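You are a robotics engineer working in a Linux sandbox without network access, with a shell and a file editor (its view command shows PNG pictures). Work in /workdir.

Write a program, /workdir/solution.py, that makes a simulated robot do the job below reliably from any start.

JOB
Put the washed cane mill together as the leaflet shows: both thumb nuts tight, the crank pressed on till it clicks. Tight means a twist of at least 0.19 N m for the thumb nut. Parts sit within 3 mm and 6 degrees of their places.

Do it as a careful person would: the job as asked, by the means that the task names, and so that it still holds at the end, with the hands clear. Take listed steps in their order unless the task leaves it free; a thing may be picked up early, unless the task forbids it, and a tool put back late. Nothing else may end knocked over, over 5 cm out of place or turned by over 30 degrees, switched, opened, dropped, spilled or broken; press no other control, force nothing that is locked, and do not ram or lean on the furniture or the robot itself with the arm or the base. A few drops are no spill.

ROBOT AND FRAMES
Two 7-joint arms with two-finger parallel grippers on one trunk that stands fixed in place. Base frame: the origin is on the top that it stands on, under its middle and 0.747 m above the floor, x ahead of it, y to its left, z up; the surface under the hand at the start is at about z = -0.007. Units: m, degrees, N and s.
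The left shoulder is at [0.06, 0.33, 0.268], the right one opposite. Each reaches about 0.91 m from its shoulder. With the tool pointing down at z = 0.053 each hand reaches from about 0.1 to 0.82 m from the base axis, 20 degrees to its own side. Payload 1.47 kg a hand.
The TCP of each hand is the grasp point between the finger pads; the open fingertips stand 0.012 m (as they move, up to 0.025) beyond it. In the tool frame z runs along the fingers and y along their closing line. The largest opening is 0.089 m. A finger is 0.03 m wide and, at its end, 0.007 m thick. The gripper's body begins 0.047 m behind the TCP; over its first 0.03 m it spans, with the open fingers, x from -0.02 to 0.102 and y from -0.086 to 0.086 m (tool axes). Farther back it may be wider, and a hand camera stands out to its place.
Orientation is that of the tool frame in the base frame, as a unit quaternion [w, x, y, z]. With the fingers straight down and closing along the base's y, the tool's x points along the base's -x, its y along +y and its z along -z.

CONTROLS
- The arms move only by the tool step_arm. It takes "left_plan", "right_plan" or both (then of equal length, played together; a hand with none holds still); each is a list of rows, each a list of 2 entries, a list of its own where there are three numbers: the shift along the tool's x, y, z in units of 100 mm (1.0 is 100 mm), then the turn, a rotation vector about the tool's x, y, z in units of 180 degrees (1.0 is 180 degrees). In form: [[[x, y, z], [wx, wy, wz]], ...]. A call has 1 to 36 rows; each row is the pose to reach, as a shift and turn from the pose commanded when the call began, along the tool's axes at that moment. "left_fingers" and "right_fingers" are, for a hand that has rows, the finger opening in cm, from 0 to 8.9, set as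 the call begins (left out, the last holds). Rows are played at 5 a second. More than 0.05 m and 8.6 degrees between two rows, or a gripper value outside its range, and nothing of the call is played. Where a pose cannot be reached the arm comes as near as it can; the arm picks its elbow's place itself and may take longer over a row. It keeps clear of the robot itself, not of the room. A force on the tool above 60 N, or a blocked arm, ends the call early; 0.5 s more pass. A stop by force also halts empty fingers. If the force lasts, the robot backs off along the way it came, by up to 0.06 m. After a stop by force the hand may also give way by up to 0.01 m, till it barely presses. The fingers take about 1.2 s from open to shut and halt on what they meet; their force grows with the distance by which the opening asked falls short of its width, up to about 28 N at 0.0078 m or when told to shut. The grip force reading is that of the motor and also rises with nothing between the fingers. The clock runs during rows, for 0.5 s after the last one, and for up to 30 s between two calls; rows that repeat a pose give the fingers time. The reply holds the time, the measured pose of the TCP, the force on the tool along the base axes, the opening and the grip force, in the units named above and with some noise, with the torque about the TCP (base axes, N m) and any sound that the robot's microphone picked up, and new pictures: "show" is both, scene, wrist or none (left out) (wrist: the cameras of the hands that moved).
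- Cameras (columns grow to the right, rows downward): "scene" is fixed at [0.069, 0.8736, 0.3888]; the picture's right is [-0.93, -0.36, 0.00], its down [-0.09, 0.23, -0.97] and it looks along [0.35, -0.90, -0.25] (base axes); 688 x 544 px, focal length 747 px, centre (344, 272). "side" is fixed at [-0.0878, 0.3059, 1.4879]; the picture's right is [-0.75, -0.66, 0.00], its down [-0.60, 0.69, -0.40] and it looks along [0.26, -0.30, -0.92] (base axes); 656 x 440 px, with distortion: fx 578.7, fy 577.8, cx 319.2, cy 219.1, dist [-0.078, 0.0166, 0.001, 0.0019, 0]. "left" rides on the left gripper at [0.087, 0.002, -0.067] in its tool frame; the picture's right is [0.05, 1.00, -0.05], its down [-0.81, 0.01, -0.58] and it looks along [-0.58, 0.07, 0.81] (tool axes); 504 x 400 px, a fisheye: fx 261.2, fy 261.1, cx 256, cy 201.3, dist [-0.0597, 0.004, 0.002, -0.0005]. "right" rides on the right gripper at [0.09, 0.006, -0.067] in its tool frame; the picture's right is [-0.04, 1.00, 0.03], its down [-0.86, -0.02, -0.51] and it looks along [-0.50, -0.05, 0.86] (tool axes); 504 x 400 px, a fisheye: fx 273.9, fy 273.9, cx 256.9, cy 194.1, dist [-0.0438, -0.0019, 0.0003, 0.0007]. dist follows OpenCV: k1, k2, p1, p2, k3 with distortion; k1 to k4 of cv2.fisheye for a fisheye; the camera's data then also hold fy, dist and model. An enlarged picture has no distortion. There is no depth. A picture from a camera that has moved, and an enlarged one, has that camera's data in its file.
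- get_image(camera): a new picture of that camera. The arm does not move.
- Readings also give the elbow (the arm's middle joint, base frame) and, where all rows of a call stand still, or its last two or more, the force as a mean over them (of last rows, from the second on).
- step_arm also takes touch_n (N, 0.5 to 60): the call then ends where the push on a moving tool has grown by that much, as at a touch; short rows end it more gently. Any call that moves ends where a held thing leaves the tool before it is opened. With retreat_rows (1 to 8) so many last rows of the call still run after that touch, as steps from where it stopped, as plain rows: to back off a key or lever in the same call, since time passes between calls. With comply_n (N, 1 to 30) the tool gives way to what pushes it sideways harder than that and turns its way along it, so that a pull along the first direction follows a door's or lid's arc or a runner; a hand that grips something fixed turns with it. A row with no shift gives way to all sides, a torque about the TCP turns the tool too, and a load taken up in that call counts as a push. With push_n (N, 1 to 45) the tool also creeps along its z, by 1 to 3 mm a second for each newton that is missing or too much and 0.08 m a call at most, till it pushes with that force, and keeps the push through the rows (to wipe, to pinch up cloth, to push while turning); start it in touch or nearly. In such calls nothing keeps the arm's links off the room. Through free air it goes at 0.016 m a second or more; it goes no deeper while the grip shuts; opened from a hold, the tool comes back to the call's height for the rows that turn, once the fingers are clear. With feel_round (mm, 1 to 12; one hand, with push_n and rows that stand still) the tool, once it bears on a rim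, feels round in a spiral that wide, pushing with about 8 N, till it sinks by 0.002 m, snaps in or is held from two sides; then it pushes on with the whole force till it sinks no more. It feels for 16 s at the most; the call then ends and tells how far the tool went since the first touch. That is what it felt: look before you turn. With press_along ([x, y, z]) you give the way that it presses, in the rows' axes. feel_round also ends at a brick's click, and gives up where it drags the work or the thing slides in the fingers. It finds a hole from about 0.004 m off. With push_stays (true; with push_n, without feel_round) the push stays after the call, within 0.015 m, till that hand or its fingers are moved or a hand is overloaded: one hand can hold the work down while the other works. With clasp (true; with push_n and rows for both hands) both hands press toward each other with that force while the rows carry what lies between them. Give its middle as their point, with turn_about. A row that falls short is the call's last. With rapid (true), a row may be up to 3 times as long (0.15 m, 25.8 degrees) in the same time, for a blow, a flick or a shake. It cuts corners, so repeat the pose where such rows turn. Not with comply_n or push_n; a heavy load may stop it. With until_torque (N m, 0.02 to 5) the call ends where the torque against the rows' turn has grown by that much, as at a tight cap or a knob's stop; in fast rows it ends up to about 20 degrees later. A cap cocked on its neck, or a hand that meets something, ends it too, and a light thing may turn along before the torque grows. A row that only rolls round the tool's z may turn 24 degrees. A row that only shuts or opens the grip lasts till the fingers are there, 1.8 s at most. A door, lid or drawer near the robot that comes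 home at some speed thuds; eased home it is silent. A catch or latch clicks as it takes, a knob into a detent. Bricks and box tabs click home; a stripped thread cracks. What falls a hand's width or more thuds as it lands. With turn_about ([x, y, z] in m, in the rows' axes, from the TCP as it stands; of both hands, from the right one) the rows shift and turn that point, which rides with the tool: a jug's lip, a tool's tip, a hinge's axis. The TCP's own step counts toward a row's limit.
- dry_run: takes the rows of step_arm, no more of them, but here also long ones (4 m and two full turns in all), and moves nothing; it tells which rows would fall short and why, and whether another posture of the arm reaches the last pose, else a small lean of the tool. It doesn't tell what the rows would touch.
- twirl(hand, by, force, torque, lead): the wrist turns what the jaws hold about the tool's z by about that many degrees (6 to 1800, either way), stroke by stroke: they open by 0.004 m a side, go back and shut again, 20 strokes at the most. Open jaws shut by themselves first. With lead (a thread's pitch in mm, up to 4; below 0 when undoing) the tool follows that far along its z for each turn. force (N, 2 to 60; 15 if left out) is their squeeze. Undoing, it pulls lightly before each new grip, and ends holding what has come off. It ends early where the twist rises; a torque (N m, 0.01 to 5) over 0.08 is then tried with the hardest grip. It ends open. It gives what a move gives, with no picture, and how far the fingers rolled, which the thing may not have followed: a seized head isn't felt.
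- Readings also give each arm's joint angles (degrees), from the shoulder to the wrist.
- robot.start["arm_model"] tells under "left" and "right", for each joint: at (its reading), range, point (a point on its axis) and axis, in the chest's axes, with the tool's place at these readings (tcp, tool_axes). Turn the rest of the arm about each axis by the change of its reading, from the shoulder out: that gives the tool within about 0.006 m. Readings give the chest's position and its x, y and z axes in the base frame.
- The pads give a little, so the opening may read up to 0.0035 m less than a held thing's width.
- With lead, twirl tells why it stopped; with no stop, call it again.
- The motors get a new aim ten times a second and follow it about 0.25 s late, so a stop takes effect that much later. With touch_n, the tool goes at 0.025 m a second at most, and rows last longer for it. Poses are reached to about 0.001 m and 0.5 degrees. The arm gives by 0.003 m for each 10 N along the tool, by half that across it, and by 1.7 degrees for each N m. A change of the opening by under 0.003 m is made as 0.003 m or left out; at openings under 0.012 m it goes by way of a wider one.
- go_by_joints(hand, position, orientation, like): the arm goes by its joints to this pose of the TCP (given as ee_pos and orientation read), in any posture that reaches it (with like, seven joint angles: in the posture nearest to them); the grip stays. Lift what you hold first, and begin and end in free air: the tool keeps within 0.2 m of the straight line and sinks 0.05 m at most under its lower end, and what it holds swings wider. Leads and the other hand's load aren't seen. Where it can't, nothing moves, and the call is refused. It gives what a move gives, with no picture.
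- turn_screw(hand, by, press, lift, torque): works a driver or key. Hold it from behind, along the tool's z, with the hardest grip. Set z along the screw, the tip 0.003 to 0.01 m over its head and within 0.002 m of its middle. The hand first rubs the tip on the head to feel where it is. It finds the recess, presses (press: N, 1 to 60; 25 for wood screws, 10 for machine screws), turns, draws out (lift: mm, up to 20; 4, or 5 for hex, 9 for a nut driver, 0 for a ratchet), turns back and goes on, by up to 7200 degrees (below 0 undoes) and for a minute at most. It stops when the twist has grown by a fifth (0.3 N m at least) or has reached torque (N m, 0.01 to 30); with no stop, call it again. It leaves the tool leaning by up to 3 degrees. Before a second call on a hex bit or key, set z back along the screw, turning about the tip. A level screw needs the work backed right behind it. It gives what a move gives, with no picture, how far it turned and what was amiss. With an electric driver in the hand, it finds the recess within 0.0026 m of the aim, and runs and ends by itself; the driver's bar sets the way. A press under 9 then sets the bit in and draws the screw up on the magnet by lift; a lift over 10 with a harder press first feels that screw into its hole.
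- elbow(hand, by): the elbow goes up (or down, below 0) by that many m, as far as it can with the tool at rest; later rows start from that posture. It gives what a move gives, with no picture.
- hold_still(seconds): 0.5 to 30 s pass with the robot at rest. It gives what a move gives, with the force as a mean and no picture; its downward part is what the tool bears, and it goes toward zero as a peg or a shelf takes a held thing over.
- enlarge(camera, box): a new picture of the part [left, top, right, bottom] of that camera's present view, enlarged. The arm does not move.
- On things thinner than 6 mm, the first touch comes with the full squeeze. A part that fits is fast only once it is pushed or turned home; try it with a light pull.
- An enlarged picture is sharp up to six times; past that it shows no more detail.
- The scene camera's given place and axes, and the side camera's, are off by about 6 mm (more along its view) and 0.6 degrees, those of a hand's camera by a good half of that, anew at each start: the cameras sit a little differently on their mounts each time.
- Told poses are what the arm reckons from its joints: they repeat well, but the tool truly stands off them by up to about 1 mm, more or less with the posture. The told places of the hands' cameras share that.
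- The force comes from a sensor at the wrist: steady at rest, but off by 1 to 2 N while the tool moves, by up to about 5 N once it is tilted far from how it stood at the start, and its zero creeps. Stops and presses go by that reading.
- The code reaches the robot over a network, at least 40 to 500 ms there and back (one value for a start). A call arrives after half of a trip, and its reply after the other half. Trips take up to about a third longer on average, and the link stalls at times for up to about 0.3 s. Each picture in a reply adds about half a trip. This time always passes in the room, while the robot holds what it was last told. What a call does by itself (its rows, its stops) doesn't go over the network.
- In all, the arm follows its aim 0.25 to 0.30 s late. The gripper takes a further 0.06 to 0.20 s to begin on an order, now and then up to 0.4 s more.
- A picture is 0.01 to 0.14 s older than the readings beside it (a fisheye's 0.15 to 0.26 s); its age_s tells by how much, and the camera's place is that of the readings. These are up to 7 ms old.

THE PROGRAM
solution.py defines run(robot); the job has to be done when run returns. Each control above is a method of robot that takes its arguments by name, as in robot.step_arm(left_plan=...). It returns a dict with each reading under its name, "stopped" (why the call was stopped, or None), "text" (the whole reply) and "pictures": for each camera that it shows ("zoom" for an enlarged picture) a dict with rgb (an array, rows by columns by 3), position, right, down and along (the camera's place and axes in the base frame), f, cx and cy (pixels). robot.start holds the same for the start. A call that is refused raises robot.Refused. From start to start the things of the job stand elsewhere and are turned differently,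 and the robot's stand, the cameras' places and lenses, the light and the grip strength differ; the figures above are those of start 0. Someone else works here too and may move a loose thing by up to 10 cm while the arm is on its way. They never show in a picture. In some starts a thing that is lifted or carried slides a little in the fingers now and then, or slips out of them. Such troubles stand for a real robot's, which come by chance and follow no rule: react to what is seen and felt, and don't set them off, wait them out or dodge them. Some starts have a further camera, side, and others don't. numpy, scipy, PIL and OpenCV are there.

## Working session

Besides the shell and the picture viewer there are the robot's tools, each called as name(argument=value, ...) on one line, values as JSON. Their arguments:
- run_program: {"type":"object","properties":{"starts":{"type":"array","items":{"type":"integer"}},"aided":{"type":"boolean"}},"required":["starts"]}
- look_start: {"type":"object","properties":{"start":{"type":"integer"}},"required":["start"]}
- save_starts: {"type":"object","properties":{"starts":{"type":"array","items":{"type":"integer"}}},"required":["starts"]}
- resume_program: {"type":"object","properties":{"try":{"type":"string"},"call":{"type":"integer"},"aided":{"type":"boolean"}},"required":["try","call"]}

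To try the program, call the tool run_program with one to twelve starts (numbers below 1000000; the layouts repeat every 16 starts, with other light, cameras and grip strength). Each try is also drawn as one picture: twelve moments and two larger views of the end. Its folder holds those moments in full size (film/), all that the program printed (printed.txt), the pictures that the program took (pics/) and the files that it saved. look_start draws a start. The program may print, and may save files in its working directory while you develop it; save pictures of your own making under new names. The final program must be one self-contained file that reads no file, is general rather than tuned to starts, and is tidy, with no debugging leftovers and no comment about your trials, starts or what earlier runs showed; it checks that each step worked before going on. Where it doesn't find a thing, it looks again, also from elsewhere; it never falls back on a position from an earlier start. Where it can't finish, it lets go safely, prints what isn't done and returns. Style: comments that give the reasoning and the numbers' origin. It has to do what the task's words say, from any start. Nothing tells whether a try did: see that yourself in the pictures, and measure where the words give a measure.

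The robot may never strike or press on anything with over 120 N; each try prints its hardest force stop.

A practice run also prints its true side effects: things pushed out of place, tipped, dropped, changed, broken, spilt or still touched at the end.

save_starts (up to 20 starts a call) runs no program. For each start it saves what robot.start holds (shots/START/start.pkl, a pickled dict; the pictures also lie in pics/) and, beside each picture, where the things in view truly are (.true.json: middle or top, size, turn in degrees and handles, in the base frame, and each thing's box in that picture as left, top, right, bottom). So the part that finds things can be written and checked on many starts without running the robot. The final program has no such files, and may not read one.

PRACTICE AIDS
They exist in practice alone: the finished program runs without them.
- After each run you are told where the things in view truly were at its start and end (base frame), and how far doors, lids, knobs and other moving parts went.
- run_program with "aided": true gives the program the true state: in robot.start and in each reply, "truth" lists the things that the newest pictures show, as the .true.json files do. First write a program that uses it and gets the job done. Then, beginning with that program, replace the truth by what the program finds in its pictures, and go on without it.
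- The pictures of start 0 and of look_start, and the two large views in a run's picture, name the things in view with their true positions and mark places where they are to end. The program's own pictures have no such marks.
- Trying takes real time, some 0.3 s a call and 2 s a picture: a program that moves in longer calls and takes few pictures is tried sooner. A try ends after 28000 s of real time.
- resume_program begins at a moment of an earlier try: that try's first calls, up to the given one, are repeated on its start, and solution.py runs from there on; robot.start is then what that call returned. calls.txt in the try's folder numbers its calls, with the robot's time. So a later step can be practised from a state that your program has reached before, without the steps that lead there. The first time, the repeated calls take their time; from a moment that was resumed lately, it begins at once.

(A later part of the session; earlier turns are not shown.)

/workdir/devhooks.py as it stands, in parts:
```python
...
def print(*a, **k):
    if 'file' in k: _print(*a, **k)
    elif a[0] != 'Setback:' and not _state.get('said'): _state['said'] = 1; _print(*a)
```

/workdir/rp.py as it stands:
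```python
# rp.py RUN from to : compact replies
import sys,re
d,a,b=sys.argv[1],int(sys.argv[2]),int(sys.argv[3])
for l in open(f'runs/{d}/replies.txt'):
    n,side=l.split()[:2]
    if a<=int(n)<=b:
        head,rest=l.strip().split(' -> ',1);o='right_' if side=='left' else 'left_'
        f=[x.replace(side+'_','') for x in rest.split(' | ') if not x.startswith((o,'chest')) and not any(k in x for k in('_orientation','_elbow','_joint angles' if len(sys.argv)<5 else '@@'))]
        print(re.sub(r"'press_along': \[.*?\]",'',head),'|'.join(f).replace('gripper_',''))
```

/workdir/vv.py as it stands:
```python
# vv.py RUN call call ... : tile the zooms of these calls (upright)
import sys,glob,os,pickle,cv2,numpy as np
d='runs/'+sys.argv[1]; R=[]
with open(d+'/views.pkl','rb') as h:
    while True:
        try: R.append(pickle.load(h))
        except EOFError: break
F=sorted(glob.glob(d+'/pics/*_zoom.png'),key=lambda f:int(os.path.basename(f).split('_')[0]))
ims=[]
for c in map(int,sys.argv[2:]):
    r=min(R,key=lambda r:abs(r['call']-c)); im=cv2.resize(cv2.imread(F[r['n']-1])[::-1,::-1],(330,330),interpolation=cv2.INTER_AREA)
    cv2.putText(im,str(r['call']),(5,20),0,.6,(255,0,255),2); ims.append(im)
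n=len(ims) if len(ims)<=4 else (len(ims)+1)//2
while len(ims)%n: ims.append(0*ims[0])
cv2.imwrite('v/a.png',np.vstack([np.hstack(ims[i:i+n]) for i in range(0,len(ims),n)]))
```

```bash
cd /workdir && cat src/c_parts.py | cut -c1-220
```

```text
# ----------------------------------------------------------------------------
# The kit's drawings, measured from enlarged pictures, in millimetres at size 1.
# The mill's frame: origin on the table under the middle roller, x toward the
# cup's end, y toward the back. Each part is drawn upright, as it is fitted.
# ----------------------------------------------------------------------------

DECK, POST_TOP, STUD_TOP, SEAT_FLOOR = 47.3, 130.45, 155.5, 3.7
ROLLERS_X, POSTS_X = (0.0, -54.0, 54.0), (-106.1, 106.1)
SEAT, FEED_SLOT, CHUTE_SLOT = (56.8, -102.3), (-27.05, -42.7, 33.3), (56.9, -53.2, 30.2)
SHANK, FLANGE, STUB, PLATE, CUP_HEIGHT, SPIGOT = 11.32, 7.62, 14.95, 11.2, 30.1, 9.8
SLOT_DEPTH, HUB, HUB_BORE, BOARD, TEETH = 14.05, 21.5, 17.5, 5.7, 14


def socket(x, y, z, half_length):
    """The walls of a slot, the pillar under them, and the slot itself."""
    across = (x - half_length - 3.6, x + half_length + 3.6)
    return ([box(across, (y - 6.55, y + 6.55), (z, z + SLOT_DEPTH)), box(across, (y - 6.55, -40), (4, z), drawn=False)],
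            slot((x - half_length, x + half_length), (y - 2.95, y + 2.95), (z, z + SLOT_DEPTH)))


def mill_shape():
    (feed_walls, feed_slot), (chute_walls, chute_slot) = socket(*FEED_SLOT, 24.2), socket(*CHUTE_SLOT, 10.17)
    post = [(0, DECK), (9.42, DECK), (9.42, POST_TOP), (3.74, POST_TOP), (3.74, 153.5), (2.8, STUD_TOP), (0, STUD_TOP)]
    seat = [(0, 0), (32.14, 0), (32.14, 10.4), (27.16, 10.4), (25.27, 8.45), (25.27, SEAT_FLOOR), (0, SEAT_FLOOR)]
    return Shape([box((-121.2, 121.2), (-35.95, 34.1), (2, DECK)), box((-128.3, 128.3), (-59.2, 38.4), (0, 4.2)),
                  box((-121.2, 121.2), (-47.3, -30), (2, 33.2)), box((-89.6, 89.6), (29.3, 33.7), (42, 52.85)),
                  *feed_walls, *chute_walls, Lathe(seat, shift((*SEAT, 0))),
                  *(Lathe(post, shift((x, 0, 0))) for x in POSTS_X)],
                 [feed_slot, chute_slot, *(bore(9.8, 34.2, DECK, x) for x in ROLLERS_X)], step=3.5)


def roller_shape(height):
    tooth = [(x, side * y, z) for x, y in ((22.5, 2.8), (29.37, 1.5)) for side in (-1, 1) for z in (77.3, 83.4)]
    return Shape([Lathe([(0, 0), (4.5, 0), (5.63, 1.2), (5.63, STUB), (22.6, STUB), (23.6, 15.85), (23.6, 72.8),
                         (23.25, 88.0), (5.63, 88.0), (5.63, height - 1.2), (4.5, height), (0, height)]),
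                  Convex(tooth + [(22.5, 0, 72.6), (22.5, 0, 88.1)], copies=TEETH)], step=2.5)


def chute_shape():
    slope = shift((0, 1.2, 14.5)) @ turn(X, 3.0)
    return Shape([box((-9.5, 9.5), (-1.9, 1.9), (0, 15)), box((-13.2, 13.2), (-42.0, 14.3), (0, 1.9), slope),
                  *(box(x, (-42.0, 14.3), (0, 11.8), slope) for x in ((-13.2, -11.35), (11.35, 13.2)))])


class Grip:
    """Where the pads may go: their closing line, the width there, and the patch between two corners
    that they bear on. Only a final grip serves to fit the part; the others serve to turn it over.
    What is to be screwed or pressed on must be held with the tool on its axis."""

    def __init__(self, closing, width, corner, opposite, final=True, on_axis=False, cost=0.0):
        self.closing, self.width, self.final, self.on_axis, self.cost = unit(closing), width, final, on_axis, cost
        self.corners = np.array([corner, opposite], float)

    def serves_to_fit(self, tool):
        return self.final and (not self.on_axis or tool[2, 2] < -0.999 and norm(tool[:2, 3]) < 0.002)


class Kind:
    """A sort of part. rests: its directions that may point up as it is laid on the table; falls: further ones after a fall.
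    turns: into how many equal turns round its z it looks the same (0: it is round)."""

    def __init__(self, name, count, shape, colours, turns, rests, falls=(), grips=()):
        self.name, self.count, self.shape, self.colours = name, count, shape, colours
        self.turns, self.grips = turns, grips
        self.rests, self.falls = ([turn(Y, 180) if angle(up, -Z) < 1 else swing(up, Z) for up in ups] for ups in (rests, falls))


def roller(name, count, height):
    return Kind(name, count, roller_shape(height), ("brown", "grey"), TEETH, [Z, (1, 0, 0.086)], [],
                [Grip(Y, 11.3, (0, 0, 90), (0, 0, height - 1.5)), Grip(Y, 47.2, (0, 0, 35), (0, 0, 68), cost=0.5)])


MILL = Kind("mill", 1, mill_shape(), ("green",), 1, [Z])
BUSH = Kind("bush", 6, Shape([Lathe([(6.15, 0), (8.38, 0), (9.46, 1.1), (9.46, SHANK), (13.23, SHANK), (13.23, 18.94),
                                     (7.35, 18.94), (6.15, 17.7)])], step=1.5),
            ("yellow",), 0, [Z, X, (1, 0, 0.37)], [-Z],
            [Grip(Y, 26.5, (0, 0, SHANK), (0, 0, 18.9)), Grip(Y, 18.9, (0, 0, 1), (0, 0, 10), final=False)])
LONG_ROLLER, SHORT_ROLLER = roller("long-axle roller", 1, 137.1), roller("short-axle roller", 2, 112.6)
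FEED_PLATE = Kind("feed plate", 1, Shape([box((-23.57, 23.57), (-2.33, 2.33), (0, 69.9))],
                                         [bore(15.2, -2.33, 2.33, 0, 43.4, turn(X, 90))]),
                  ("red",), 2, [Z], [Y, X, -Z],
                  [Grip(Y, 4.7, (-20, 0, 56), (20, 0, 69.9)), Grip(X, 47.1, (0, -2.3, 46), (0, 2.3, 69.9)),
                   Grip(Y, 4.7, (-22, 0, 2), (22, 0, 28), final=False), Grip(X, 47.1, (0, -2.3, 12), (0, 2.3, 32), final=False)])
CUP = Kind("cup", 1, Shape([Lathe([(0, 0), (23.45, 0), (24.63, 1.35), (24.63, CUP_HEIGHT), (21.47, CUP_HEIGHT),
                                   (21.47, 3.9), (0, 3.9)])]),
           ("grey",), 0, [Z], [-Z, X],
           [Grip(Y, 49.3, (0, 0, 13), (0, 0, CUP_HEIGHT)), Grip(Y, 49.3, (0, 0, 2), (0, 0, 18), final=False)])
STRAINER = Kind("strainer", 1, Shape([Lathe([(0, 0), (18.6, 0), (20.75, 1.73), (20.75, SPIGOT), (25.92, SPIGOT),
                                             (25.92, 18.37), (17.8, 18.37), (17.8, 2.6), (0, 2.6)])]),
                ("yellow",), 0, [Z], [-Z, X],
                [Grip(Y, 52.0, (0, 0, SPIGOT), (0, 0, 18.37)), Grip(Y, 41.5, (0, 0, 1.7), (0, 0, 9), final=False)])
CHUTE = Kind("chute", 1, chute_shape(), ("grey",), 1, [(0, 0.364, 1)], [X, -X, (0, 0.052, -1)],
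             [Grip(X, 26.4, (0, -30, 14), (0, -2, 25)), Grip((0, 1, 0.052), 56.3, (-13, -12.8, 14), (13, -13.4, 25), final=False)])
TOP_PLATE = Kind("top plate", 1, Shape([box((-121.2, 121.2), (-19.8, 19.8), (0, PLATE))],
                                       [*(bore(10.1, 0, PLATE, x) for x in ROLLERS_X),
                                        *(bore(4.58, 0, PLATE, x) for x in POSTS_X)], step=3),
                 ("green",), 2, [Z], [], [Grip(Y, 39.7, (-16, 0, 0), (16, 0, PLATE))])
NUT = Kind("thumb nut", 2, Shape([Lathe([(4.05, 0), (8.4, 0), (8.4, 4.9), (13.45, 4.9), (13.45, 15.17), (4.05, 15.17)])],
                                 step=1.5),
           ("grey",), 0, [Z], [-Z, X],
           [Grip(Y, 28.2, (0, 0, 4.9), (0, 0, 15.1), on_axis=True), Grip(Y, 16.8, (0, 0, 0), (0, 0, 4.4), final=False)])
CRANK = Kind("crank", 1, Shape([Lathe([(7.3, 0), (12.27, 0), (12.27, HUB), (0, HUB), (0, HUB_BORE), (6, HUB_BORE), (6, 1.3)]),
                                box((9, 111.9), (-6.95, 6.95), (8.0, 15.3)),
                                Lathe([(0, 15.3), (9.45, 15.3), (9.45, 56.4), (6.6, 59.2), (0, 59.2)], shift((102.6, 0, 0)))]),
             ("red", "brown"), 1, [(-0.028, 1, 0), (-0.028, -1, 0), (-0.08, 0, 1)], [],
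             [Grip(Y, 24.5, (0, 0, 3), (0, 0, HUB), on_axis=True), Grip(X, 18.9, (102.6, 0, 22), (102.6, 0, 56), final=False),
              Grip(Z, 7.4, (35, -7, 11.65), (70, 7, 11.65), final=False)])
KINDS = (BUSH, LONG_ROLLER, SHORT_ROLLER, FEED_PLATE, CUP, STRAINER, CHUTE, TOP_PLATE, NUT, CRANK)


class Step:
    """One part's place in the mill's frame, how far above that it can meet a rim,
    and how proud of it it may stay when merely set on (mm; the job allows 3 in the end)."""

    def __init__(self, kind, where, place, *rims, proud=2.2):
        self.kind, self.name, self.place, self.rims, self.proud = kind, f"{kind.name} {where}", np.array(place), np.array(rims), proud
        self.part = None    # the part, once it is seen to sit there


def leaflet():
    sides, plate_top = ("middle", "left", "right"), POST_TOP + PLATE
    roller_foot = DECK + FLANGE - STUB
    rollers = list(zip((LONG_ROLLER, SHORT_ROLLER, SHORT_ROLLER), sides, ROLLERS_X))
    return [*(Step(BUSH, f"in the base ({side})", (x, 0, DECK - SHANK), SHANK) for _, side, x in rollers),
            *(Step(kind, f"in its bush ({side})", (x, 0, roller_foot), STUB) for kind, side, x in rollers),
            Step(FEED_PLATE, "in the wide slot", FEED_SLOT, SLOT_DEPTH, proud=5),
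            Step(CUP, "in its seat", (*SEAT, SEAT_FLOOR), 7),
            Step(STRAINER, "on the cup", (*SEAT, SEAT_FLOOR + CUP_HEIGHT - SPIGOT), SPIGOT),
            Step(CHUTE, "in the small slot", CHUTE_SLOT, SLOT_DEPTH, proud=5),
            Step(TOP_PLATE, "on the posts", (0, 0, POST_TOP), STUD_TOP - POST_TOP),
            *(Step(BUSH, f"in the top plate ({side})", (x, 0, plate_top - SHANK),
                   roller_foot + kind.shape.high[2] - plate_top + SHANK, SHANK) for kind, side, x in rollers),
            *(Step(NUT, f"tight on its stud ({side})", (x, 0, plate_top), STUD_TOP - plate_top, proud=10.5)
              for side, x in zip(sides[1:], POSTS_X)),
            Step(CRANK, "clicked onto the long axle", (0, 0, roller_foot + LONG_ROLLER.shape.high[2] - HUB_BORE), HUB_BORE, proud=5)]


# What is fixed to the table round the mill, in the mill's frame. The two draining boards grow with the kit,
# about middles that stay put.
BOARDS = (
    ((-291.2, -19.3, 0),
     Shape([box((-118.5, 118.5), (-90.2, 90.2), (-20, BOARD)), box((-118.5, 118.5), (27.8, 84.8), (3, 22))], step=5)),
    ((308.1, 17.3, 0),
     Shape([box((-133, 134.5), (-105.5, 107.5), (-20, BOARD)), box((-35.3, -12), (51.5, 79.6), (3, 13.4)),
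            box((104, 130), (82.1, 95.1), (3, 19.8)), box((106, 124.4), (52.5, 59.7), (3, 20.3)),
            box((-87.4, -78), (-105, -56), (3, 15.1)), box((73.6, 83), (-105, -56), (3, 15.1)),
            box((20.5, 77.2), (58.6, 72.5), (3, 18.9))], [slot((24, 73.7), (62.1, 69.1), (BOARD, 18.9))], step=5)))
WALL = Shape([box((-1000, 1000), (440, 540), (0, 1200))], step=50)
LEAFLET_SECTION = ((0, 0), (154, 275), (170, 0))     # its stand, from the foot back and up
TABLE_X, TABLE_Y = (-630, 620), (-400, 420)
# The robot's own feet, columns and camera pole, in the base frame.
STANDS = (*(Shape([box((-25, 145), (y - 63, y + 63), (-10, 10)), rod(64, 0, 330, 60, y)], step=10) for y in (-330, 330)),
          Shape([rod(60, -10, 40), Convex([(x + back, y, z) for x in (-35, 35) for y in (-30, 30)
                                           for back, z in ((0, 0), (-95, 820))])], step=10))
```

```bash
cd /workdir && python3 rp.py 029_start4 409 413 x | cut -c1-420; python3 rp.py 029_start0 770 773 x | cut -c1-620; python3 vv.py 029_start4 407 409 506 530 535 538
```

```text
410 right step_arm {} t: 735.0|ee_pos: [0.4364, 0.0865, 0.0588]|ft_force: [0.2, 0.3, 0.4]|torque: [-0.01, 0.02, 0.01]|width: 0.0329|force: 0.0|joint angles: [52.0, 37.4, 0.9, 91.9, -15.5, 63.1, -40.8]|right joints allow a turn about the tool's z of: [250.0, -150.0]
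411 right step_arm {'touch_n': 6} t: 737.3|ee_pos: [0.4364, 0.0862, 0.0333]|ft_force: [0.2, 0.2, 0.5]|torque: [0.01, 0.03, 0.01]|width: 0.0329|force: 0.0|joint angles: [51.9, 40.0, 0.9, 92.3, -16.0, 60.3, -40.0]|right joints allow a turn about the tool's z of: [250.0, -150.0]
412 right step_arm {'right_fingers': 0.0} t: 738.9|ee_pos: [0.4362, 0.0866, 0.0338]|ft_force: [0.1, 0.2, 0.8]|mean force: [0.15, 0.26, 1.98]|torque: [0.01, 0.01, 0.01]|width: 0.0|force: 22.8|joint angles: [51.8, 39.9, 1.0, 92.2, -15.8, 60.4, -40.2]|right joints allow a turn about the tool's z of: [250.0, -150.0]|stopped in row 2 (right hand): the held thing left the tool; the commanded pose is now the measured one
413 right step_arm {'right_fingers': 3.2879258858568945} t: 740.9|ee_pos: [0.4362, 0.0864, 0.0336]|ft_force: [0.1, 0.1, 0.5]|mean force: [0.12, 0.23, 0.72]|torque: [0.02, 0.01, 0.01]|width: 0.0329|force: 0.1|joint angles: [51.8, 39.9, 1.0, 92.2, -15.8, 60.4, -40.3]|right joints allow a turn about the tool's z of: [250.0, -150.0]
770 right step_arm {} t: 1390.8|ee_pos: [0.524, -0.1112, 0.0418]|ft_force: [-0.1, -0.1, -0.6]|torque: [-0.01, -0.06, -0.01]|width: 0.008|force: 28.0|joint angles: [26.1, 23.7, -0.2, 119.5, -4.0, 36.0, 72.8]|right joints allow a turn about the tool's z of: [140.0, -280.0]
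773 right step_arm {} t: 1396.4|ee_pos: [0.5241, -0.11, 0.2301]|ft_force: [-0.3, 0.0, 0.5]|torque: [-0.02, -0.08, -0.01]|width: 0.0|force: 23.0|joint angles: [25.9, 7.6, 0.4, 107.6, -2.7, 63.8, 71.2]|right joints allow a turn about the tool's z of: [100.0, -250.0]|stops so far: 1, the hardest at 74 N
```

View /workdir/v/a.png

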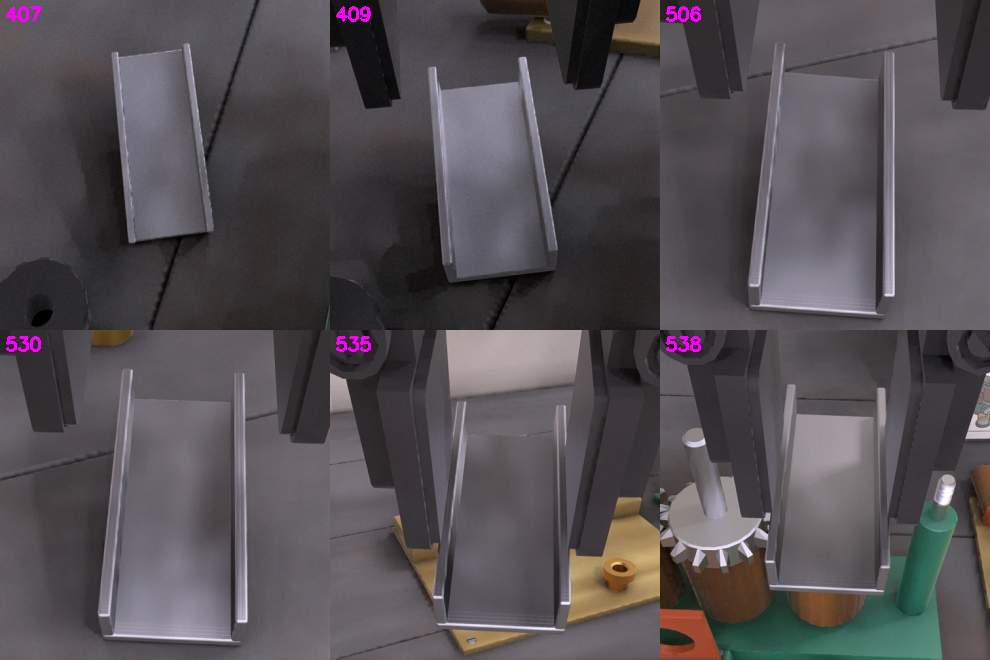

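```bash
cd /workdir && for d in runs/02[0-9]_start*; do awk -v d=$d '/== carry/{split($0,a,"|"); split(a[2],b,"["); k=b[1]} / closed /{print d, k, $5, $7} /slipped/{print d, k, "SLIP", $1}' $d/log.txt 2>/dev/null; done > /tmp/closed.txt; grep -c . /tmp/closed.txt; grep -E " chute " /tmp/closed.txt | cut -c6-60 | tr '\n' ';'; echo; grep -v " chute " /tmp/closed.txt | grep -E "SLIP| 0\.[0-9] " | cut -c6-70; sed -n '769,774p' runs/029_start0/calls.txt | cut -c1-300; python3 vv.py 029_start0 761 766 769 771; ls runs/029_start0/film | head -20
```

```text
507
020_start8  chute  27.3 27.19;022_start0  chute  27.2 27.21;022_start0  chute  27.2 27.21;022_start4  chute  26.6 26.88;022_start4  chute  26.6 26.88;022_start7  chute  26.4 25.82;026_start0  chute  27.2 27.23;026_start0  chute  27.2 27.23;026_start10  chute  26.9 26.54;026_start10  chute  26.4 26.54;026_start13  chute  26.0 25.84;026_start14  chute  27.3 27.1;026_start5  chute  27.6 27.63;026_start6  chute  26.4 26.26;026_start6  chute  26.4 26.26;026_start9  chute  26.3 26.45;029_start0  chute  27.2 27.23;029_start0  chute  SLIP [566s;029_start0  chute  27.2 27.23;029_start0  chute  27.2 27.23;029_start1  chute  26.5 26.24;029_start10  chute  26.9 26.55;029_start10  chute  26.9 26.55;029_start2  chute  26.8 26.66;029_start3  chute  26.5 26.29;029_start3  chute  26.5 26.29;029_start4  chute  0.0 26.88;029_start4  chute  57.7 57.32;029_start4  chute  0.0 26.88;029_start4  chute  26.6 26.88;029_start7  chute  26.1 25.83;029_start8  chute  27.3 27.17;
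022_start0  bush  SLIP [494s
022_start0  cup  SLIP [701s
022_start0  cup  SLIP [728s
022_start0  strainer  SLIP [793s
022_start5  bush  SLIP [283s
022_start5  bush  SLIP [317s
022_start5  bush  SLIP [390s
022_start6  bush  SLIP [804s
026_start0  bush  SLIP [650s
026_start0  crank  SLIP [1317s
026_start12  bush  SLIP [681s
026_start12  bush  SLIP [787s
026_start12  feed plate  SLIP [1296s
026_start13  top plate  SLIP [849s
026_start15  bush  SLIP [163s
026_start15  long-axle roller  SLIP [333s
026_start5  bush  SLIP [282s
026_start5  bush  SLIP [2521s
026_start6  bush  SLIP [940s
029_start0  bush  SLIP [216s
029_start0  crank  SLIP [1391s
769 1386.5 s enlarge
770 1390.8 s step_arm
771 1390.8 s enlarge
772 1392.2 s step_arm
773 1396.4 s step_arm
774 1399.2 s go_by_joints
00_0s.png
01_50s.png
02_90s.png
03_186s.png
04_262s.png
05_413s.png
06_571s.png
07_826s.png
08_967s.png
09_1339s.png
10_1567s.png
11_1891s.png
```

View /workdir/v/a.png

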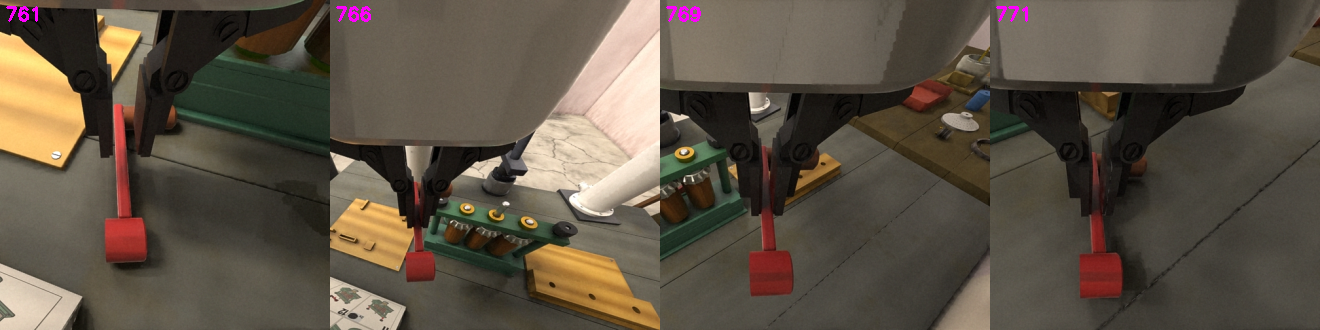

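```bash
cd /workdir && cat > solution.py <<'E'
def run(robot):
    z=[[0,0,0],[0,0,0]]
    for w in (2.39, 2.0, 0):
        r=robot.step_arm(right_plan=[z,z], right_fingers=w)
        print(w, r['right_gripper_width'], r['right_gripper_force'], r['right_ft_force'], r['stopped'])
        r=robot.hold_still(seconds=3)
        print(w, r['right_gripper_width'], r['right_gripper_force'], r['right_ft_force'], r['stopped'])
    for w in (3.29,2.39)*6+(3.29,0)*6:
        r=robot.step_arm(right_plan=[z,z], right_fingers=w)
        if w<3: print(w, r['right_gripper_width'], r['right_gripper_force'], r['right_ft_force'][2], (r['stopped'] or '')[:30])
E
```

```text
(no output)
```

resume_program(try="029_start4", call=411, aided=true)

```text
start 4: the program ran to its end; ended at 799 s after 30 calls; force stops 0; side effects: the hand isn't clear of cm roller2; picture: runs/030_start4/film.png
truly, at the start (base frame, m): short-axle roller middle [0.301, 0.263, 0.049], turned -180.0 degrees; long-axle roller middle [0.181, 0.257, 0.061], turned 127.0 degrees; short-axle roller middle [0.532, 0.645, 0.049], turned -122.0 degrees; flanged bush middle [0.627, 0.253, 0.001], turned 54.0 degrees; flanged bush middle [0.546, 0.292, 0.001], turned 71.0 degrees; flanged bush middle [0.48, 0.201, 0.001], turned 176.0 degrees; flanged bush middle [0.247, 0.52, 0.001], turned -90.0 degrees; flanged bush middle [0.3, 0.653, 0.001], turned -4.0 degrees; flanged bush middle [0.343, 0.452, 0.007], turned -30.0 degrees; mill top plate middle [0.208, -0.101, 0.013], turned -89.0 degrees; feed plate middle [0.376, -0.193, 0.033], turned -99.0 degrees; juice chute middle [0.439, 0.072, 0.001], turned -168.0 degrees; tasting cup middle [0.292, -0.109, 0.013], turned 96.0 degrees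; juice strainer middle [0.228, -0.354, 0.001], turned 160.0 degrees; thumb nut middle [0.469, 0.127, -0.001], turned 80.0 degrees; thumb nut middle [0.373, -0.373, -0.001], turned 176.0 degrees
truly, at the end (base frame, m): short-axle roller middle [0.345, 0.124, 0.089], turned 138.0 degrees; long-axle roller middle [0.359, 0.178, 0.102], turned 128.0 degrees; short-axle roller middle [0.372, 0.231, 0.089], turned -171.0 degrees; flanged bush middle [0.358, 0.178, 0.038], turned 39.0 degrees; flanged bush middle [0.344, 0.124, 0.038], turned -47.0 degrees; flanged bush middle [0.372, 0.231, 0.038], turned -167.0 degrees; flanged bush middle [0.247, 0.52, 0.001], turned -90.0 degrees; flanged bush middle [0.3, 0.653, 0.001], turned -4.0 degrees; flanged bush middle [0.343, 0.452, 0.007], turned -30.0 degrees; mill top plate middle [0.208, -0.101, 0.013], turned -89.0 degrees; feed plate middle [0.323, 0.216, 0.062], turned 75.0 degrees; juice chute middle [0.444, 0.07, 0.001], turned -171.0 degrees; tasting cup middle [0.244, 0.149, 0.011], turned 4.0 degrees; juice strainer middle [0.244, 0.149, 0.026], turned -4.0 degrees; thumb nut middle [0.469, 0.127, -0.001], turned 80.0 degrees; thumb nut middle [0.373, -0.373, -0.001], turned 176.0 degrees
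2.39 0.0241 0.0 [0.3, 0.0, 1.7] stopped in row 2 (right hand): the held thing left the tool; the commanded pose is now the measured one
2.39 0.0241 0.1 [0.1, 0.4, 1.4] None
2.0 0.02 0.0 [-0.1, 0.1, 1.4] None
2.0 0.02 0.0 [0.2, 0.1, 1.3] None
0 0.0 22.7 [0.1, 0.2, 0.4] None
0 0.0 22.9 [0.2, 0.3, 0.5] None
2.39 0.0241 0.1 0.5 
2.39 0.0241 0.1 0.4 
2.39 0.0241 0.0 0.5 
2.39 0.0241 0.0 0.5 
2.39 0.0241 0.0 0.6 
2.39 0.0241 0.0 0.6 
0 0.0 22.6 0.4 
0 0.0 22.5 0.5 
0 0.0 22.9 0.4 
0 0.0 22.8 0.4 
0 0.0 23.0 0.4 
0 0.0 22.6 0.4
```

```bash
cd /workdir; cat src/h_plan.py | cut -c1-200
```

```text
# ----------------------------------------------------------------------------
# Choosing grasps. Costs have no unit: 1 is a slight drawback, such as a tool
# that leans by 45 degrees.
# ----------------------------------------------------------------------------

GAP = 0.003         # the open fingers pass this far off each side: three times what the cameras err by
HOP = 4.0           # the cost of setting a part down and taking it up anew
STEEPEST = 62       # leaning further, the wrist comes down on the table
RISES = np.array([0, 4, 9, 16, 25, 37, 52, 70, 92, 118, 150]) * MM


def spins(count):
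    return np.array([turn(Z, 360 * i / count) for i in range(count)])


class Grasp:
    """The tool's pose in the part's frame. Turned round a part's own axis, it counts as the same grasp."""

    def __init__(self, grip, T, width, cost=0.0, final=True):
        self.grip, self.T, self.width, self.cost, self.final = grip, T, width, cost, final and grip.serves_to_fit(T)
        self.hand = hand_balls(round(width / MM), round(GAP / MM))


def turning_spots(kind, part, frame, width):
    """Offsets and depths at which a hand with these axes just clears the table in two of the part's rests.
    Parts that are lower than the pads are wide can be turned over only so."""
    hand, hull = hand_balls(round(width / MM), round(GAP / MM)), apply(invert(frame), part.world(part.shape.hull))
    ups = [up for rest in kind.rests + kind.falls for up in (rest @ spins(1 if kind.turns == 1 else 2) @ frame)[:, 2, :3]
           if angle(up, -Z) < STEEPEST and abs(up[1]) < 0.5]
    for pair in map(np.array, itertools.combinations(np.unique(np.round(ups, 4), axis=0), 2)):
        if abs(np.linalg.det(pair[:, ::2])) > 0.5:
            heights = (pair @ hull.T).min(1) - (pair @ hand[:, :3].T - hand[:, 3]).min(1)
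            for margins in itertools.product((0.0002, 0.001), repeat=2):
                yield (np.linalg.solve(pair[:, ::2], heights + margins) + (0, fingertip(width))) / MM


@functools.cache
def grasps_for(kind, size):
    """Every way of laying the pads on a grip's patch: from all round its closing line, off centre, deep and shallow."""
    part, found = Body(kind.shape, np.eye(4), size), []
    for grip in kind.grips:
        width, centre = grip.width * size * MM, part.world(grip.corners.mean(0))
        patch = part.world(list(itertools.product(*(np.unique(np.linspace(a, b, 12)) for a, b in grip.corners.T))))
        hand = hand_balls(round(width / MM), 1)
        for degrees, flip in itertools.product(range(0, 360, 15), (0, 180) if kind.turns == 1 else (0,)):
            frame = shift(centre) @ turn(grip.closing, degrees) @ swing(Y, grip.closing) @ turn(Z, flip)
            q = apply(invert(frame), patch) / MM
            end = q[:, 2].max()
            depths = [depth for depth in (-2.5, 0, 2, 4.5, 8) if depth < end - 3] + [end - 1.5, end + 4]
            for firm, spots in ((True, itertools.product((0, -5.5, 5.5, -11, 11), depths)), (False, turning_spots(kind, part, frame, width))):
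                for offset, depth in spots:
                    borne = q[(np.abs(q[:, 0] - offset) < 14) & (q[:, 2] < depth)]
                    T = frame @ shift((offset * MM, 0, depth * MM - fingertip(width)))
                    holds = len(borne) > len(q) / 4 if firm else len(borne) > 1 and borne[:, 2].min() < depth - 1.5
                    if holds and np.all(part.distance(apply(T, hand[:, :3])) > hand[:, 3] - 0.0003):
                        # A long line of contact keeps the part from pivoting between the pads.
                        cost = grip.cost + abs(offset) / 12 + 8 / norm(np.ptp(borne, axis=0)) + depth / 200
                        found.append(Grasp(grip, T, width, cost, final=firm))
    return found


class Stop:
    """A pose that the part has on its way. Of the poses that look the same, any will do."""

    def __init__(self, T, turns, final=False):
        self.T, self.poses, self.final = T, T @ spins(turns), final


# The cost of a whole route, and its first leg: the arm takes the part with its tool at `tool` and brings it to `stop`.
Carry = collections.namedtuple("Carry", "cost planner arm grasp tool stop", defaults=[None] * 5)


def cheapest(carries):
    return min(carries, key=lambda carry: carry.cost, default=Carry(np.inf))


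class Planner:
    """Finds the cheapest way for one part. Hands always come down and go up plumb, however the tool leans."""

    def __init__(self, crew, part, *ignored):
        self.scene, self.arms, self.part = crew.scene, crew.arms, part
        self.bodies = self.scene.bodies(part, *ignored)
        # Teeth are brought into step later, by a slight turn of the wrist.
        self.turns = part.kind.turns if part.kind.turns in (1, 2) else 24

    def lift(self, T):
        return max(self.scene.ceiling - Part(self.part.kind, T, self.part.size).bottom, 0.06)

    def rough_costs(self, arm, stop, tools, hand):
        """What can be told at a glance: the lean, whether the arm is about long enough, and the table."""
        lean, flange = angle(tools[..., :3, 2], -Z), tools[..., :3, 3] - WRIST_BACK * tools[..., :3, 2] - arm.shoulder
        within = (lean < STEEPEST) & (norm(flange + self.lift(stop.T) * Z) < 0.71) & (norm(flange[..., :2]) > 0.15)
        above = (tools[..., 2, :3] @ np.swapaxes(hand[..., :3], -1, -2) - hand[..., None, :, 3]).min(-1) + tools[..., 2, 3] > self.scene.level
        above &= tools[..., 2, :] @ arm.mount[:, 3] > self.scene.level + 0.015
        return np.where(within & above & (np.abs(tools[..., 2, 1]) < 0.5), (lean / (20 if stop.final else 45)) ** 2, np.inf)

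    def costs(self, arm, stop, grasp, slack=0.0):
        """The cost of this grasp at each of the stop's poses; endless where it can't be had. Slack lessens the clearances."""
        tools, lift, placed = stop.poses @ grasp.T, self.lift(stop.T), Body(self.part.shape, stop.T, self.part.size)
        hand = grasp.hand - (0, 0, 0, slack)
        costs = self.rough_costs(arm, stop, tools, hand)
        for rises, bodies in ((RISES[:1], self.bodies), (RISES[:7], [placed]), (RISES[RISES < lift], self.bodies)):
            live = np.isfinite(costs)
            if not live.any():
                return costs
            swept = apply(tools[live], hand[:, :3]) + rises[:, None, None, None] * Z
            room = self.scene.room(swept, hand[:, 3], bodies, enough=0.008)
            costs[live] += np.where(room.min(0) < 0, np.inf, 0)
        costs[live] += 2 * (1 - room.mean(0) / 0.008)
        ends = np.array([tools[live], shift(lift * Z) @ tools[live]])
        joints, easy, _ = arm.posture(ends)
        middles, radii = arm.balls(ends, grasp.width, GAP)
        elbow_room = arm.elbow_room(middles, radii)
        free = easy & (elbow_room > 0) & (self.scene.room(middles[..., -7:, :], radii[-7:], self.bodies) > 0.003)
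        costs[live] += np.where(free.all(0), ((joints[0] / [300, 1e3, 1e3, 1e3, 100, 1e3, 250]) ** 2).sum(-1), np.inf)
        # The robot may refuse to come close to itself. And what went wrong once is likely to again.
        costs[live] += np.maximum(1 - elbow_room.min(0) / 0.03, 0) + np.maximum(joints[0, :, 3] - 172, 0) / 7
        for T in arm.shunned:
            costs[live] += 3 * np.maximum(1 - norm(((ends[1] - T) @ arm.mount)[:, :3, 3]) / 0.12, 0)
        # The camera should have a free line to the part.
        sight = np.linspace((tools[live] @ arm.mount)[:, :3, 3], placed.middle, 9, axis=1)[:, :-2]
        costs[live] += np.minimum(-self.scene.room(sight, 0.01, self.bodies, enough=0) / 0.01, 1)
        return costs

    def has_headroom(self, stop):
        """Whether the part itself passes the loose ones. Neighbours often touch, so it may graze them."""
        skin = Body(self.part.shape, stop.T, self.part.size).world(self.part.shape.skin)
        loose = [body for body in self.bodies if body in self.scene.parts and not body.fitted]
        return self.scene.room(skin + np.arange(0.006, 0.15, 0.006)[:, None, None] * Z, 0.0, loose).min() > -0.0012

    def resting_stops(self, rests=None):
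        """Ways to lay the part on the bare table: at the freest spot in easy reach of each arm, and of both."""
        scene, part = self.scene, self.part
        spots = np.array([(x, y, scene.level + 0.004) for x in np.arange(0.1, 0.66, 0.02) for y in np.arange(-0.7, 0.7, 0.02)])
        spots = spots[[scene.on_table(spot, border=100) for spot in spots]]
        room = np.min([body.distance(spots, within=0.2) for body in scene.bodies()], axis=0) - part.radius
        stretch = np.array([np.abs(norm((spots - arm.shoulder)[:, :2]) - 0.4) for arm in self.arms])
        chosen = {np.argmax(np.where(room > 0.005, np.minimum(room, 0.09) - 2 * off ** 2, -9)) for off in (*stretch, stretch.max(0))}
        for spot, rest in itertools.product(spots[list(chosen)], rests or part.kind.rests):
            for heading in range(0, 1 if rest[2, 2] > 0.999 and self.turns > 2 else 360, 45):
                lying = Body(part.shape, turn(Z, heading) @ rest, part.size)
                foot = np.r_[lying.middle[:2], lying.world(part.shape.hull)[:, 2].min()]
                yield Stop(shift(np.r_[spot[:2], scene.level] - foot) @ lying.T, self.turns)

    def route(self, ends, between=()):
        """The first carry of the cheapest chain that leads to one of the ends.

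        All grasps begin with their rough costs; only those on the route that looks best are examined, till it holds."""
        start = Stop(shift(max(self.scene.level - self.part.bottom, 0) * Z) @ self.part.T, self.turns)
        grasps, stops = grasps_for(self.part.kind, self.part.size), [start, *between, *ends]
        poses, own = np.array([grasp.T for grasp in grasps]), np.array([grasp.cost + HOP for grasp in grasps])
        hands, final = np.array([grasp.hand for grasp in grasps]), np.array([grasp.final for grasp in grasps])
        table = np.full((len(stops), len(self.arms), len(grasps)), np.inf)
        for row, stop in zip(table, stops):
            if self.has_headroom(stop):
                tools = stop.poses @ poses[:, None]
                row[:] = [np.where(final | (not stop.final), self.rough_costs(arm, stop, tools, hands).min(1), np.inf) for arm in self.arms]
        carries, examined = np.array([(table + row + own).min((1, 2)) for row in table]), {}
        while len(examined) < 4000:
            total, before = dijkstra(carries, indices=0, return_predecessors=True)
            way = [len(stops) - len(ends) + np.argmin(total[-len(ends):])]
            if np.isinf(total[way[0]]):
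                break
            while way[0]:
                way.insert(0, before[way[0]])
            used = [(s, *np.unravel_index(np.argmin(table[a] + table[b] + own), table.shape[1:]))
                    for a, b in itertools.pairwise(way) for s in (a, b)]
            self.used, self.examined, self.stops = used, examined, stops  #D
            if all(key in examined for key in used):
                _, a, g = used[0]
                return Carry(total[way[-1]], self, self.arms[a], grasps[g], examined[used[0]] @ grasps[g].T, stops[way[1]])
            for s, a, g in set(used) - set(examined):
                costs = self.costs(self.arms[a], stops[s], grasps[g])
                table[s, a, g], examined[s, a, g] = costs.min(), stops[s].poses[costs.argmin()]
                carries[s] = carries[:, s] = (table + table[s] + own).min((1, 2))
        return Carry(np.inf)
```

```bash
cd /workdir && sed -n 1,94p src/f_arm.py | cut -c1-200
```

```text
# ----------------------------------------------------------------------------
# An arm with its hand and camera
# ----------------------------------------------------------------------------

# From arm_model: shoulder to elbow, elbow to wrist, the two offsets from there to the TCP,
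# and the angles by which the roll joints' axes lie off the two links.
UPPER_ARM, FOREARM, WRIST_OUT, WRIST_BACK = 0.2977, 0.3512, 0.076, 0.247
UPPER_SKEW, FORE_SKEW = 10.2, 12.75
UPPER_LINK = Shape([rod(85, -80, 340)], step=20)
WIDEST = 0.089
GIVE = 0.0003       # metres that the arm gives for each newton
DOWN = np.diag([1.0, -1, -1, 1])    # fingers down, camera toward +x


class Trouble(Exception):
    """A step did not go as planned; the caller looks again and plans anew."""


class Refusal(Trouble):
    """A move could not be begun: the robot stands as before."""


class Stuck(Exception):
    """Going on would take force."""


class Lost(Trouble):
    """A part is no longer where it was thought to be."""

    def __init__(self, part, how):
        super().__init__(f"the {part.kind.name} {how}")
        self.part = part


def fingertip(width):
    """How far the tips stand beyond the TCP: they ride on 55 mm links, from 12 mm when open to 25 mm."""
    return np.sqrt(0.055 ** 2 - (width / 2 - 0.009) ** 2) - 0.030


def camera_pose(picture):
    u, _, vt = np.linalg.svd(np.array([picture["right"], picture["down"], picture["along"]]).T)
    return pose(u @ vt, picture["position"])


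@functools.cache
def finger_shape(width_mm):
    tip = fingertip(width_mm * MM) / MM
    return Shape([box((-17, 17), (width_mm / 2 - 1.5, width_mm / 2 + 9), (tip - 43, tip + 1)),
                  box((-10, 10), (width_mm / 2, width_mm / 2 + 17), (tip - 75, tip - 4))], step=10)


@functools.cache
def hand_balls(width_mm, gap_mm):
    """The hand as balls (x, y, z, radius; tool frame, m), open by a gap on each side of a part that wide.
    The radii hold the clearance wanted: 0.7 mm at the pads, 3 mm elsewhere."""
    tip, y = fingertip(width_mm * MM) / MM, width_mm / 2 + gap_mm
    half = [(x, y + 3, tip - back, 3.7) for back in (3, 10, 18, 27, 37) for x in (-12.5, -6, 0, 6, 12.5)]
    half += [(x, y + 3, tip - 1.2, 2.4) for x in (-14.7, 14.7)]
    half += [(x, y + 8, tip - back, 7) for back in (13, 23, 33, 44) for x in (-3, 3)]
    half += [(0, y + 12, tip - 48, 12), (0, y + 26, tip - 61, 12), (0, y + 39, tip - 73, 14), (0, 50, -72, 14)]
    half += [(x, across, -59, 15) for x in (-12, 12) for across in (10, 24, 38)]
    half += [(0, 24, -78, 30), (0, 18, -105, 36), (0, 13, -135, 41), (-45, 7, -93, 16), (-45, 7, -110, 16)]
    balls = [(x, side * y, z, r) for x, y, z, r in half for side in (-1, 1)]
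    balls += [(0, 0, -175, 45), (0, 0, -210, 45), (0, 0, -247, 52), (48, 0, -114, 12), (66, 0, -102, 12)]
    return np.array(balls) * MM


class Arm:
    def __init__(self, robot, side):
        self.robot, self.side = robot, side
        self.model, self.chest = robot.start["arm_model"][side], np.array(robot.start["chest position"])
        self.shoulder = self.chest + self.model["point"][0]
        # The left arm's roll joints count the other way round.
        self.signs = np.array([1] * 7 if side == "right" else [-1, 1, -1, 1, -1, 1, -1])
        self.lens = robot.start["pictures"][side]
        self.read(robot.start)
        self.aim, self.mount = self.T, invert(self.T) @ camera_pose(self.lens)
        self.correction = np.eye(4)     # from the camera's told pose to its true one
        self.gains = np.ones(3)         # take the colour cast out of this camera's pictures
        self.parked = False
        self.shunned = []               # poses that the robot would not go to, or from which a grasp failed
        self.held = self.hold = None    # the part in the fingers, and its pose in the tool frame
        self.grasp = None
        self.sounds = ""

    def read(self, reply):
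        w, x, y, z = reply[self.side + "_orientation"]
        self.T = pose(Rotation.from_quat([x, y, z, w]).as_matrix(), reply[self.side + "_ee_pos"])
        self.width = reply[self.side + "_gripper_width"]
        self.force, self.torque = np.array(reply[self.side + "_ft_force"]), np.array(reply[self.side + "_torque"])
        self.joints = self.signs * reply[self.side + "_joint angles"]
        return reply

    def call(self, control, aim=None, **arguments):
```

```bash
cd /workdir && cat st.py | head -30; python3 st.py 029; for k in chute feed; do for d in runs/026_start* runs/029_start*; do awk -v d=$d -v k=$k '/== carry/{f=($0 ~ "carry " k)} f&&/ in \(/{l=$0} f&&/ sits /{split(l,a,"["); print substr(d,6), a[3], "|", $5,$6,$7,$8,$9,$10,$11,$12,$13,$14}' $d/log.txt; done; done | cut -c1-120
```

```text
import re,glob,sys,collections,numpy as np
S=collections.defaultdict(list)
for f in glob.glob(f'runs/{sys.argv[1]}_start*/log.txt'):
    for l in open(f):
        if m:=re.search(r'\] sits (\D+) (\S+) \d+ \[(.*)\] (\S+)',l): S[m[1]].append((float(m[2]),*map(float,m[3].split()),float(m[4])))
for k,v in S.items():
    v=np.array(v); print(k[:11].ljust(11),len(v),'like',v[:,0].min(),'xy',np.sort(np.hypot(v[:,1],v[:,2]))[-3:].round(1),'z',np.median(v[:,3]).round(1),np.sort(v[:,3])[[0,-2,-1]].round(1) if len(v)>1 else '','ang',np.median(v[:,4]).round(1),np.sort(v[:,4])[-4:].round(1))
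bush        51 like 0.0 xy [1.4 1.5 1.8] z 0.1 [-1.7  1.9  2.2] ang 0.2 [0.4 0.5 0.5 0.5]
long-axle r 8 like 0.71 xy [0.6 1.1 1.3] z -1.2 [-1.7 -0.7 -0.3] ang 0.3 [0.3 0.4 0.4 0.5]
short-axle  16 like 0.78 xy [0.9 1.3 1.3] z -1.0 [-1.8 -0.   0.2] ang 0.3 [0.5 0.6 6.1 9.6]
feed plate  8 like 0.9 xy [0.8 1.  1.4] z 1.1 [0.4 1.3 1.5] ang 0.3 [0.4 0.4 0.4 0.6]
cup         8 like 0.9 xy [0.8 0.8 0.8] z 0.2 [0.  0.6 0.7] ang 0.1 [0.1 0.1 0.1 0.1]
strainer    8 like 0.9 xy [0.9 0.9 1.3] z 0.6 [0.1 0.6 0.9] ang 0.1 [0.1 0.1 0.1 0.1]
chute       8 like 0.86 xy [0.4 0.6 1. ] z 0.1 [-0.2  0.3  2.4] ang 0.4 [0.4 0.6 0.7 2. ]
top plate   8 like 0.81 xy [0.4 0.4 0.6] z 0.2 [-0.1  0.5  0.7] ang 0.3 [0.3 0.3 0.3 0.4]
crank       6 like 0.74 xy [0.5 0.7 1.6] z -1.6 [-2.3 -1.4 -0.8] ang 1.0 [1.  1.  1.1 1.4]
026_start0 -0.41  0.01  3.65]  | chute 0.91 196 [-0.01 -0.22 2.2 ] 0.48  
026_start10 0.08 0.18 2.04]  | chute 0.89 196 [1.44 0.42 0.1 ] 3.19  
026_start13 -0.02  0.13  1.32]  | chute 0.95 196 [-2.24 -0.07 0.43] 0.9   
026_start14 -0.48  0.19  0.55]  | chute 0.88 196 [-0.59 -0.05 0.24] 0.8   
026_start5 0.38 0.16 2.48]  | chute 0.9 196 [-0.71 0.1 0.31] 0.43   
026_start6 0.08 0.01 2.25]  | chute 0.87 197 [-2.65 -0.13 0.47] 0.84   
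026_start9 0.26 0.04 0.37]  | chute 0.45 195 [-0.41 -0.12 0.37] 0.41   
029_start0  0.47 -0.25  4.01]  | chute 0.92 196 [-0.37 -0.1 2.43] 0.44   
029_start1 -0.1  -0.31  3.35]  | chute 0.88 197 [ 0.87 -0.44 0.21] 1.99  
029_start10 0.37 0.42 2.65]  | chute 0.94 197 [-0.02 0.07 0.22] 0.27   
029_start2 -0.08 -0.35  1.58]  | chute 0.86 197 [ 0.38 -0.19 -0.23] 0.37  
029_start3  0.51 -0.56  2.36]  | chute 0.93 196 [ 0.15 -0.26 0.03] 0.27  
029_start4  0.76 -0.47  2.41]  | chute 0.92 197 [-0.56 -0.05 0.01] 0.36   
029_start7 -0.01  0.14  2.13]  | chute 0.92 197 [-0.07 -0.29 -0.06] 0.61   
029_start8 -0.19  0.37 -0.26]  | chute 0.94 196 [-0.07 0.2 0.27] 0.73   
026_start0  0.28 -0.37  0.23]  | feed plate 0.93 61 [-1.09 1.13 0.11] 0.31  
026_start10 -0.83  0.05  2.6 ]  | feed plate 0.95 48 [ 0.02 -0.44 0.18] 0.95 
026_start13 -1.2  -0.28 -0.2 ]  | feed plate 0.33 43 [-1.75 0.63 -1.72] 0.94  
026_start13 -1.2  -0.28 -0.2 ]  | feed plate 0.92 391 [-1.1 0.09 0.09] 0.29  
026_start14 -0.48  0.07  0.47]  | feed plate 0.83 58 [-0.65 -0.39 0.7 ] 0.51 
026_start15 -0.31  0.11  1.18]  | feed plate 0.88 57 [-0.6 -0.49 1.14] 1.19  
026_start5 -0.36 -0.38  0.41]  | feed plate 0.91 60 [-1.01 0.14 0.59] 0.34  
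026_start6 -0.59 -0.29 -2.63]  | feed plate 0.61 52 [-1.28 0.07 -1.23] 0.68  
026_start9 -0.5  -0.8  -0.31]  | feed plate 0.86 62 [-0.75 0.07 0.38] 0.39  
029_start0 0.37 0.3  1.04]  | feed plate 0.91 177 [-0.78 -0.11 1.09] 0.24  
029_start1 0.27 0.2  1.4 ]  | feed plate 0.9 179 [-0.53 0.37 1.52] 0.14  
029_start10  0.73 -0.09  1.43]  | feed plate 0.93 178 [-0.83 -0.53 1.11] 0.26  
029_start2 -0.46  0.18  0.83]  | feed plate 0.93 177 [0.29 0.08 0.41] 0.35  
029_start3 1.87 0.24 0.53]  | feed plate 0.93 178 [-1.43 0.06 0.84] 0.55  
029_start4 0.48 0.46 1.56]  | feed plate 0.91 179 [-0.52 0.34 1.28] 0.16  
029_start7 0.43 0.12 1.31]  | feed plate 0.91 178 [-0.43 -0.13 1.02] 0.35  
029_start8 0.95 0.22 1.14]  | feed plate 0.92 176 [-0.61 0.05 0.88] 0.41  
```

```bash
cd /workdir; cat > solution.py <<'E'
def run(robot):
    z=[[0,0,0],[0,0,0]]
    def show(tag,r): print(tag, r['left_ee_pos'], r['left_ft_force'], r['left_gripper_width'], (r['stopped'] or '')[:30], [l for l in r['text'].splitlines() if l.startswith('heard')])
    def truth():
        r=robot.get_image(camera='left')
        for t in r['truth']:
            if 'chute' in str(t) or 'strainer' in str(t): print(str(t)[:260])
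    show('0',robot.start); truth()
    for f in (5,10,16):
        show(f,robot.step_arm(left_plan=[z]*8, push_n=f))
    truth()
    show('open',robot.step_arm(left_plan=[[[0,0,-0.08],[0,0,0]]]*2, left_fingers=3.4))
    show('up',robot.step_arm(left_plan=[[[0,0,-0.2],[0,0,0]],[[0,0,-0.5],[0,0,0]]]))
    truth()
E
```

```text
(no output)
```

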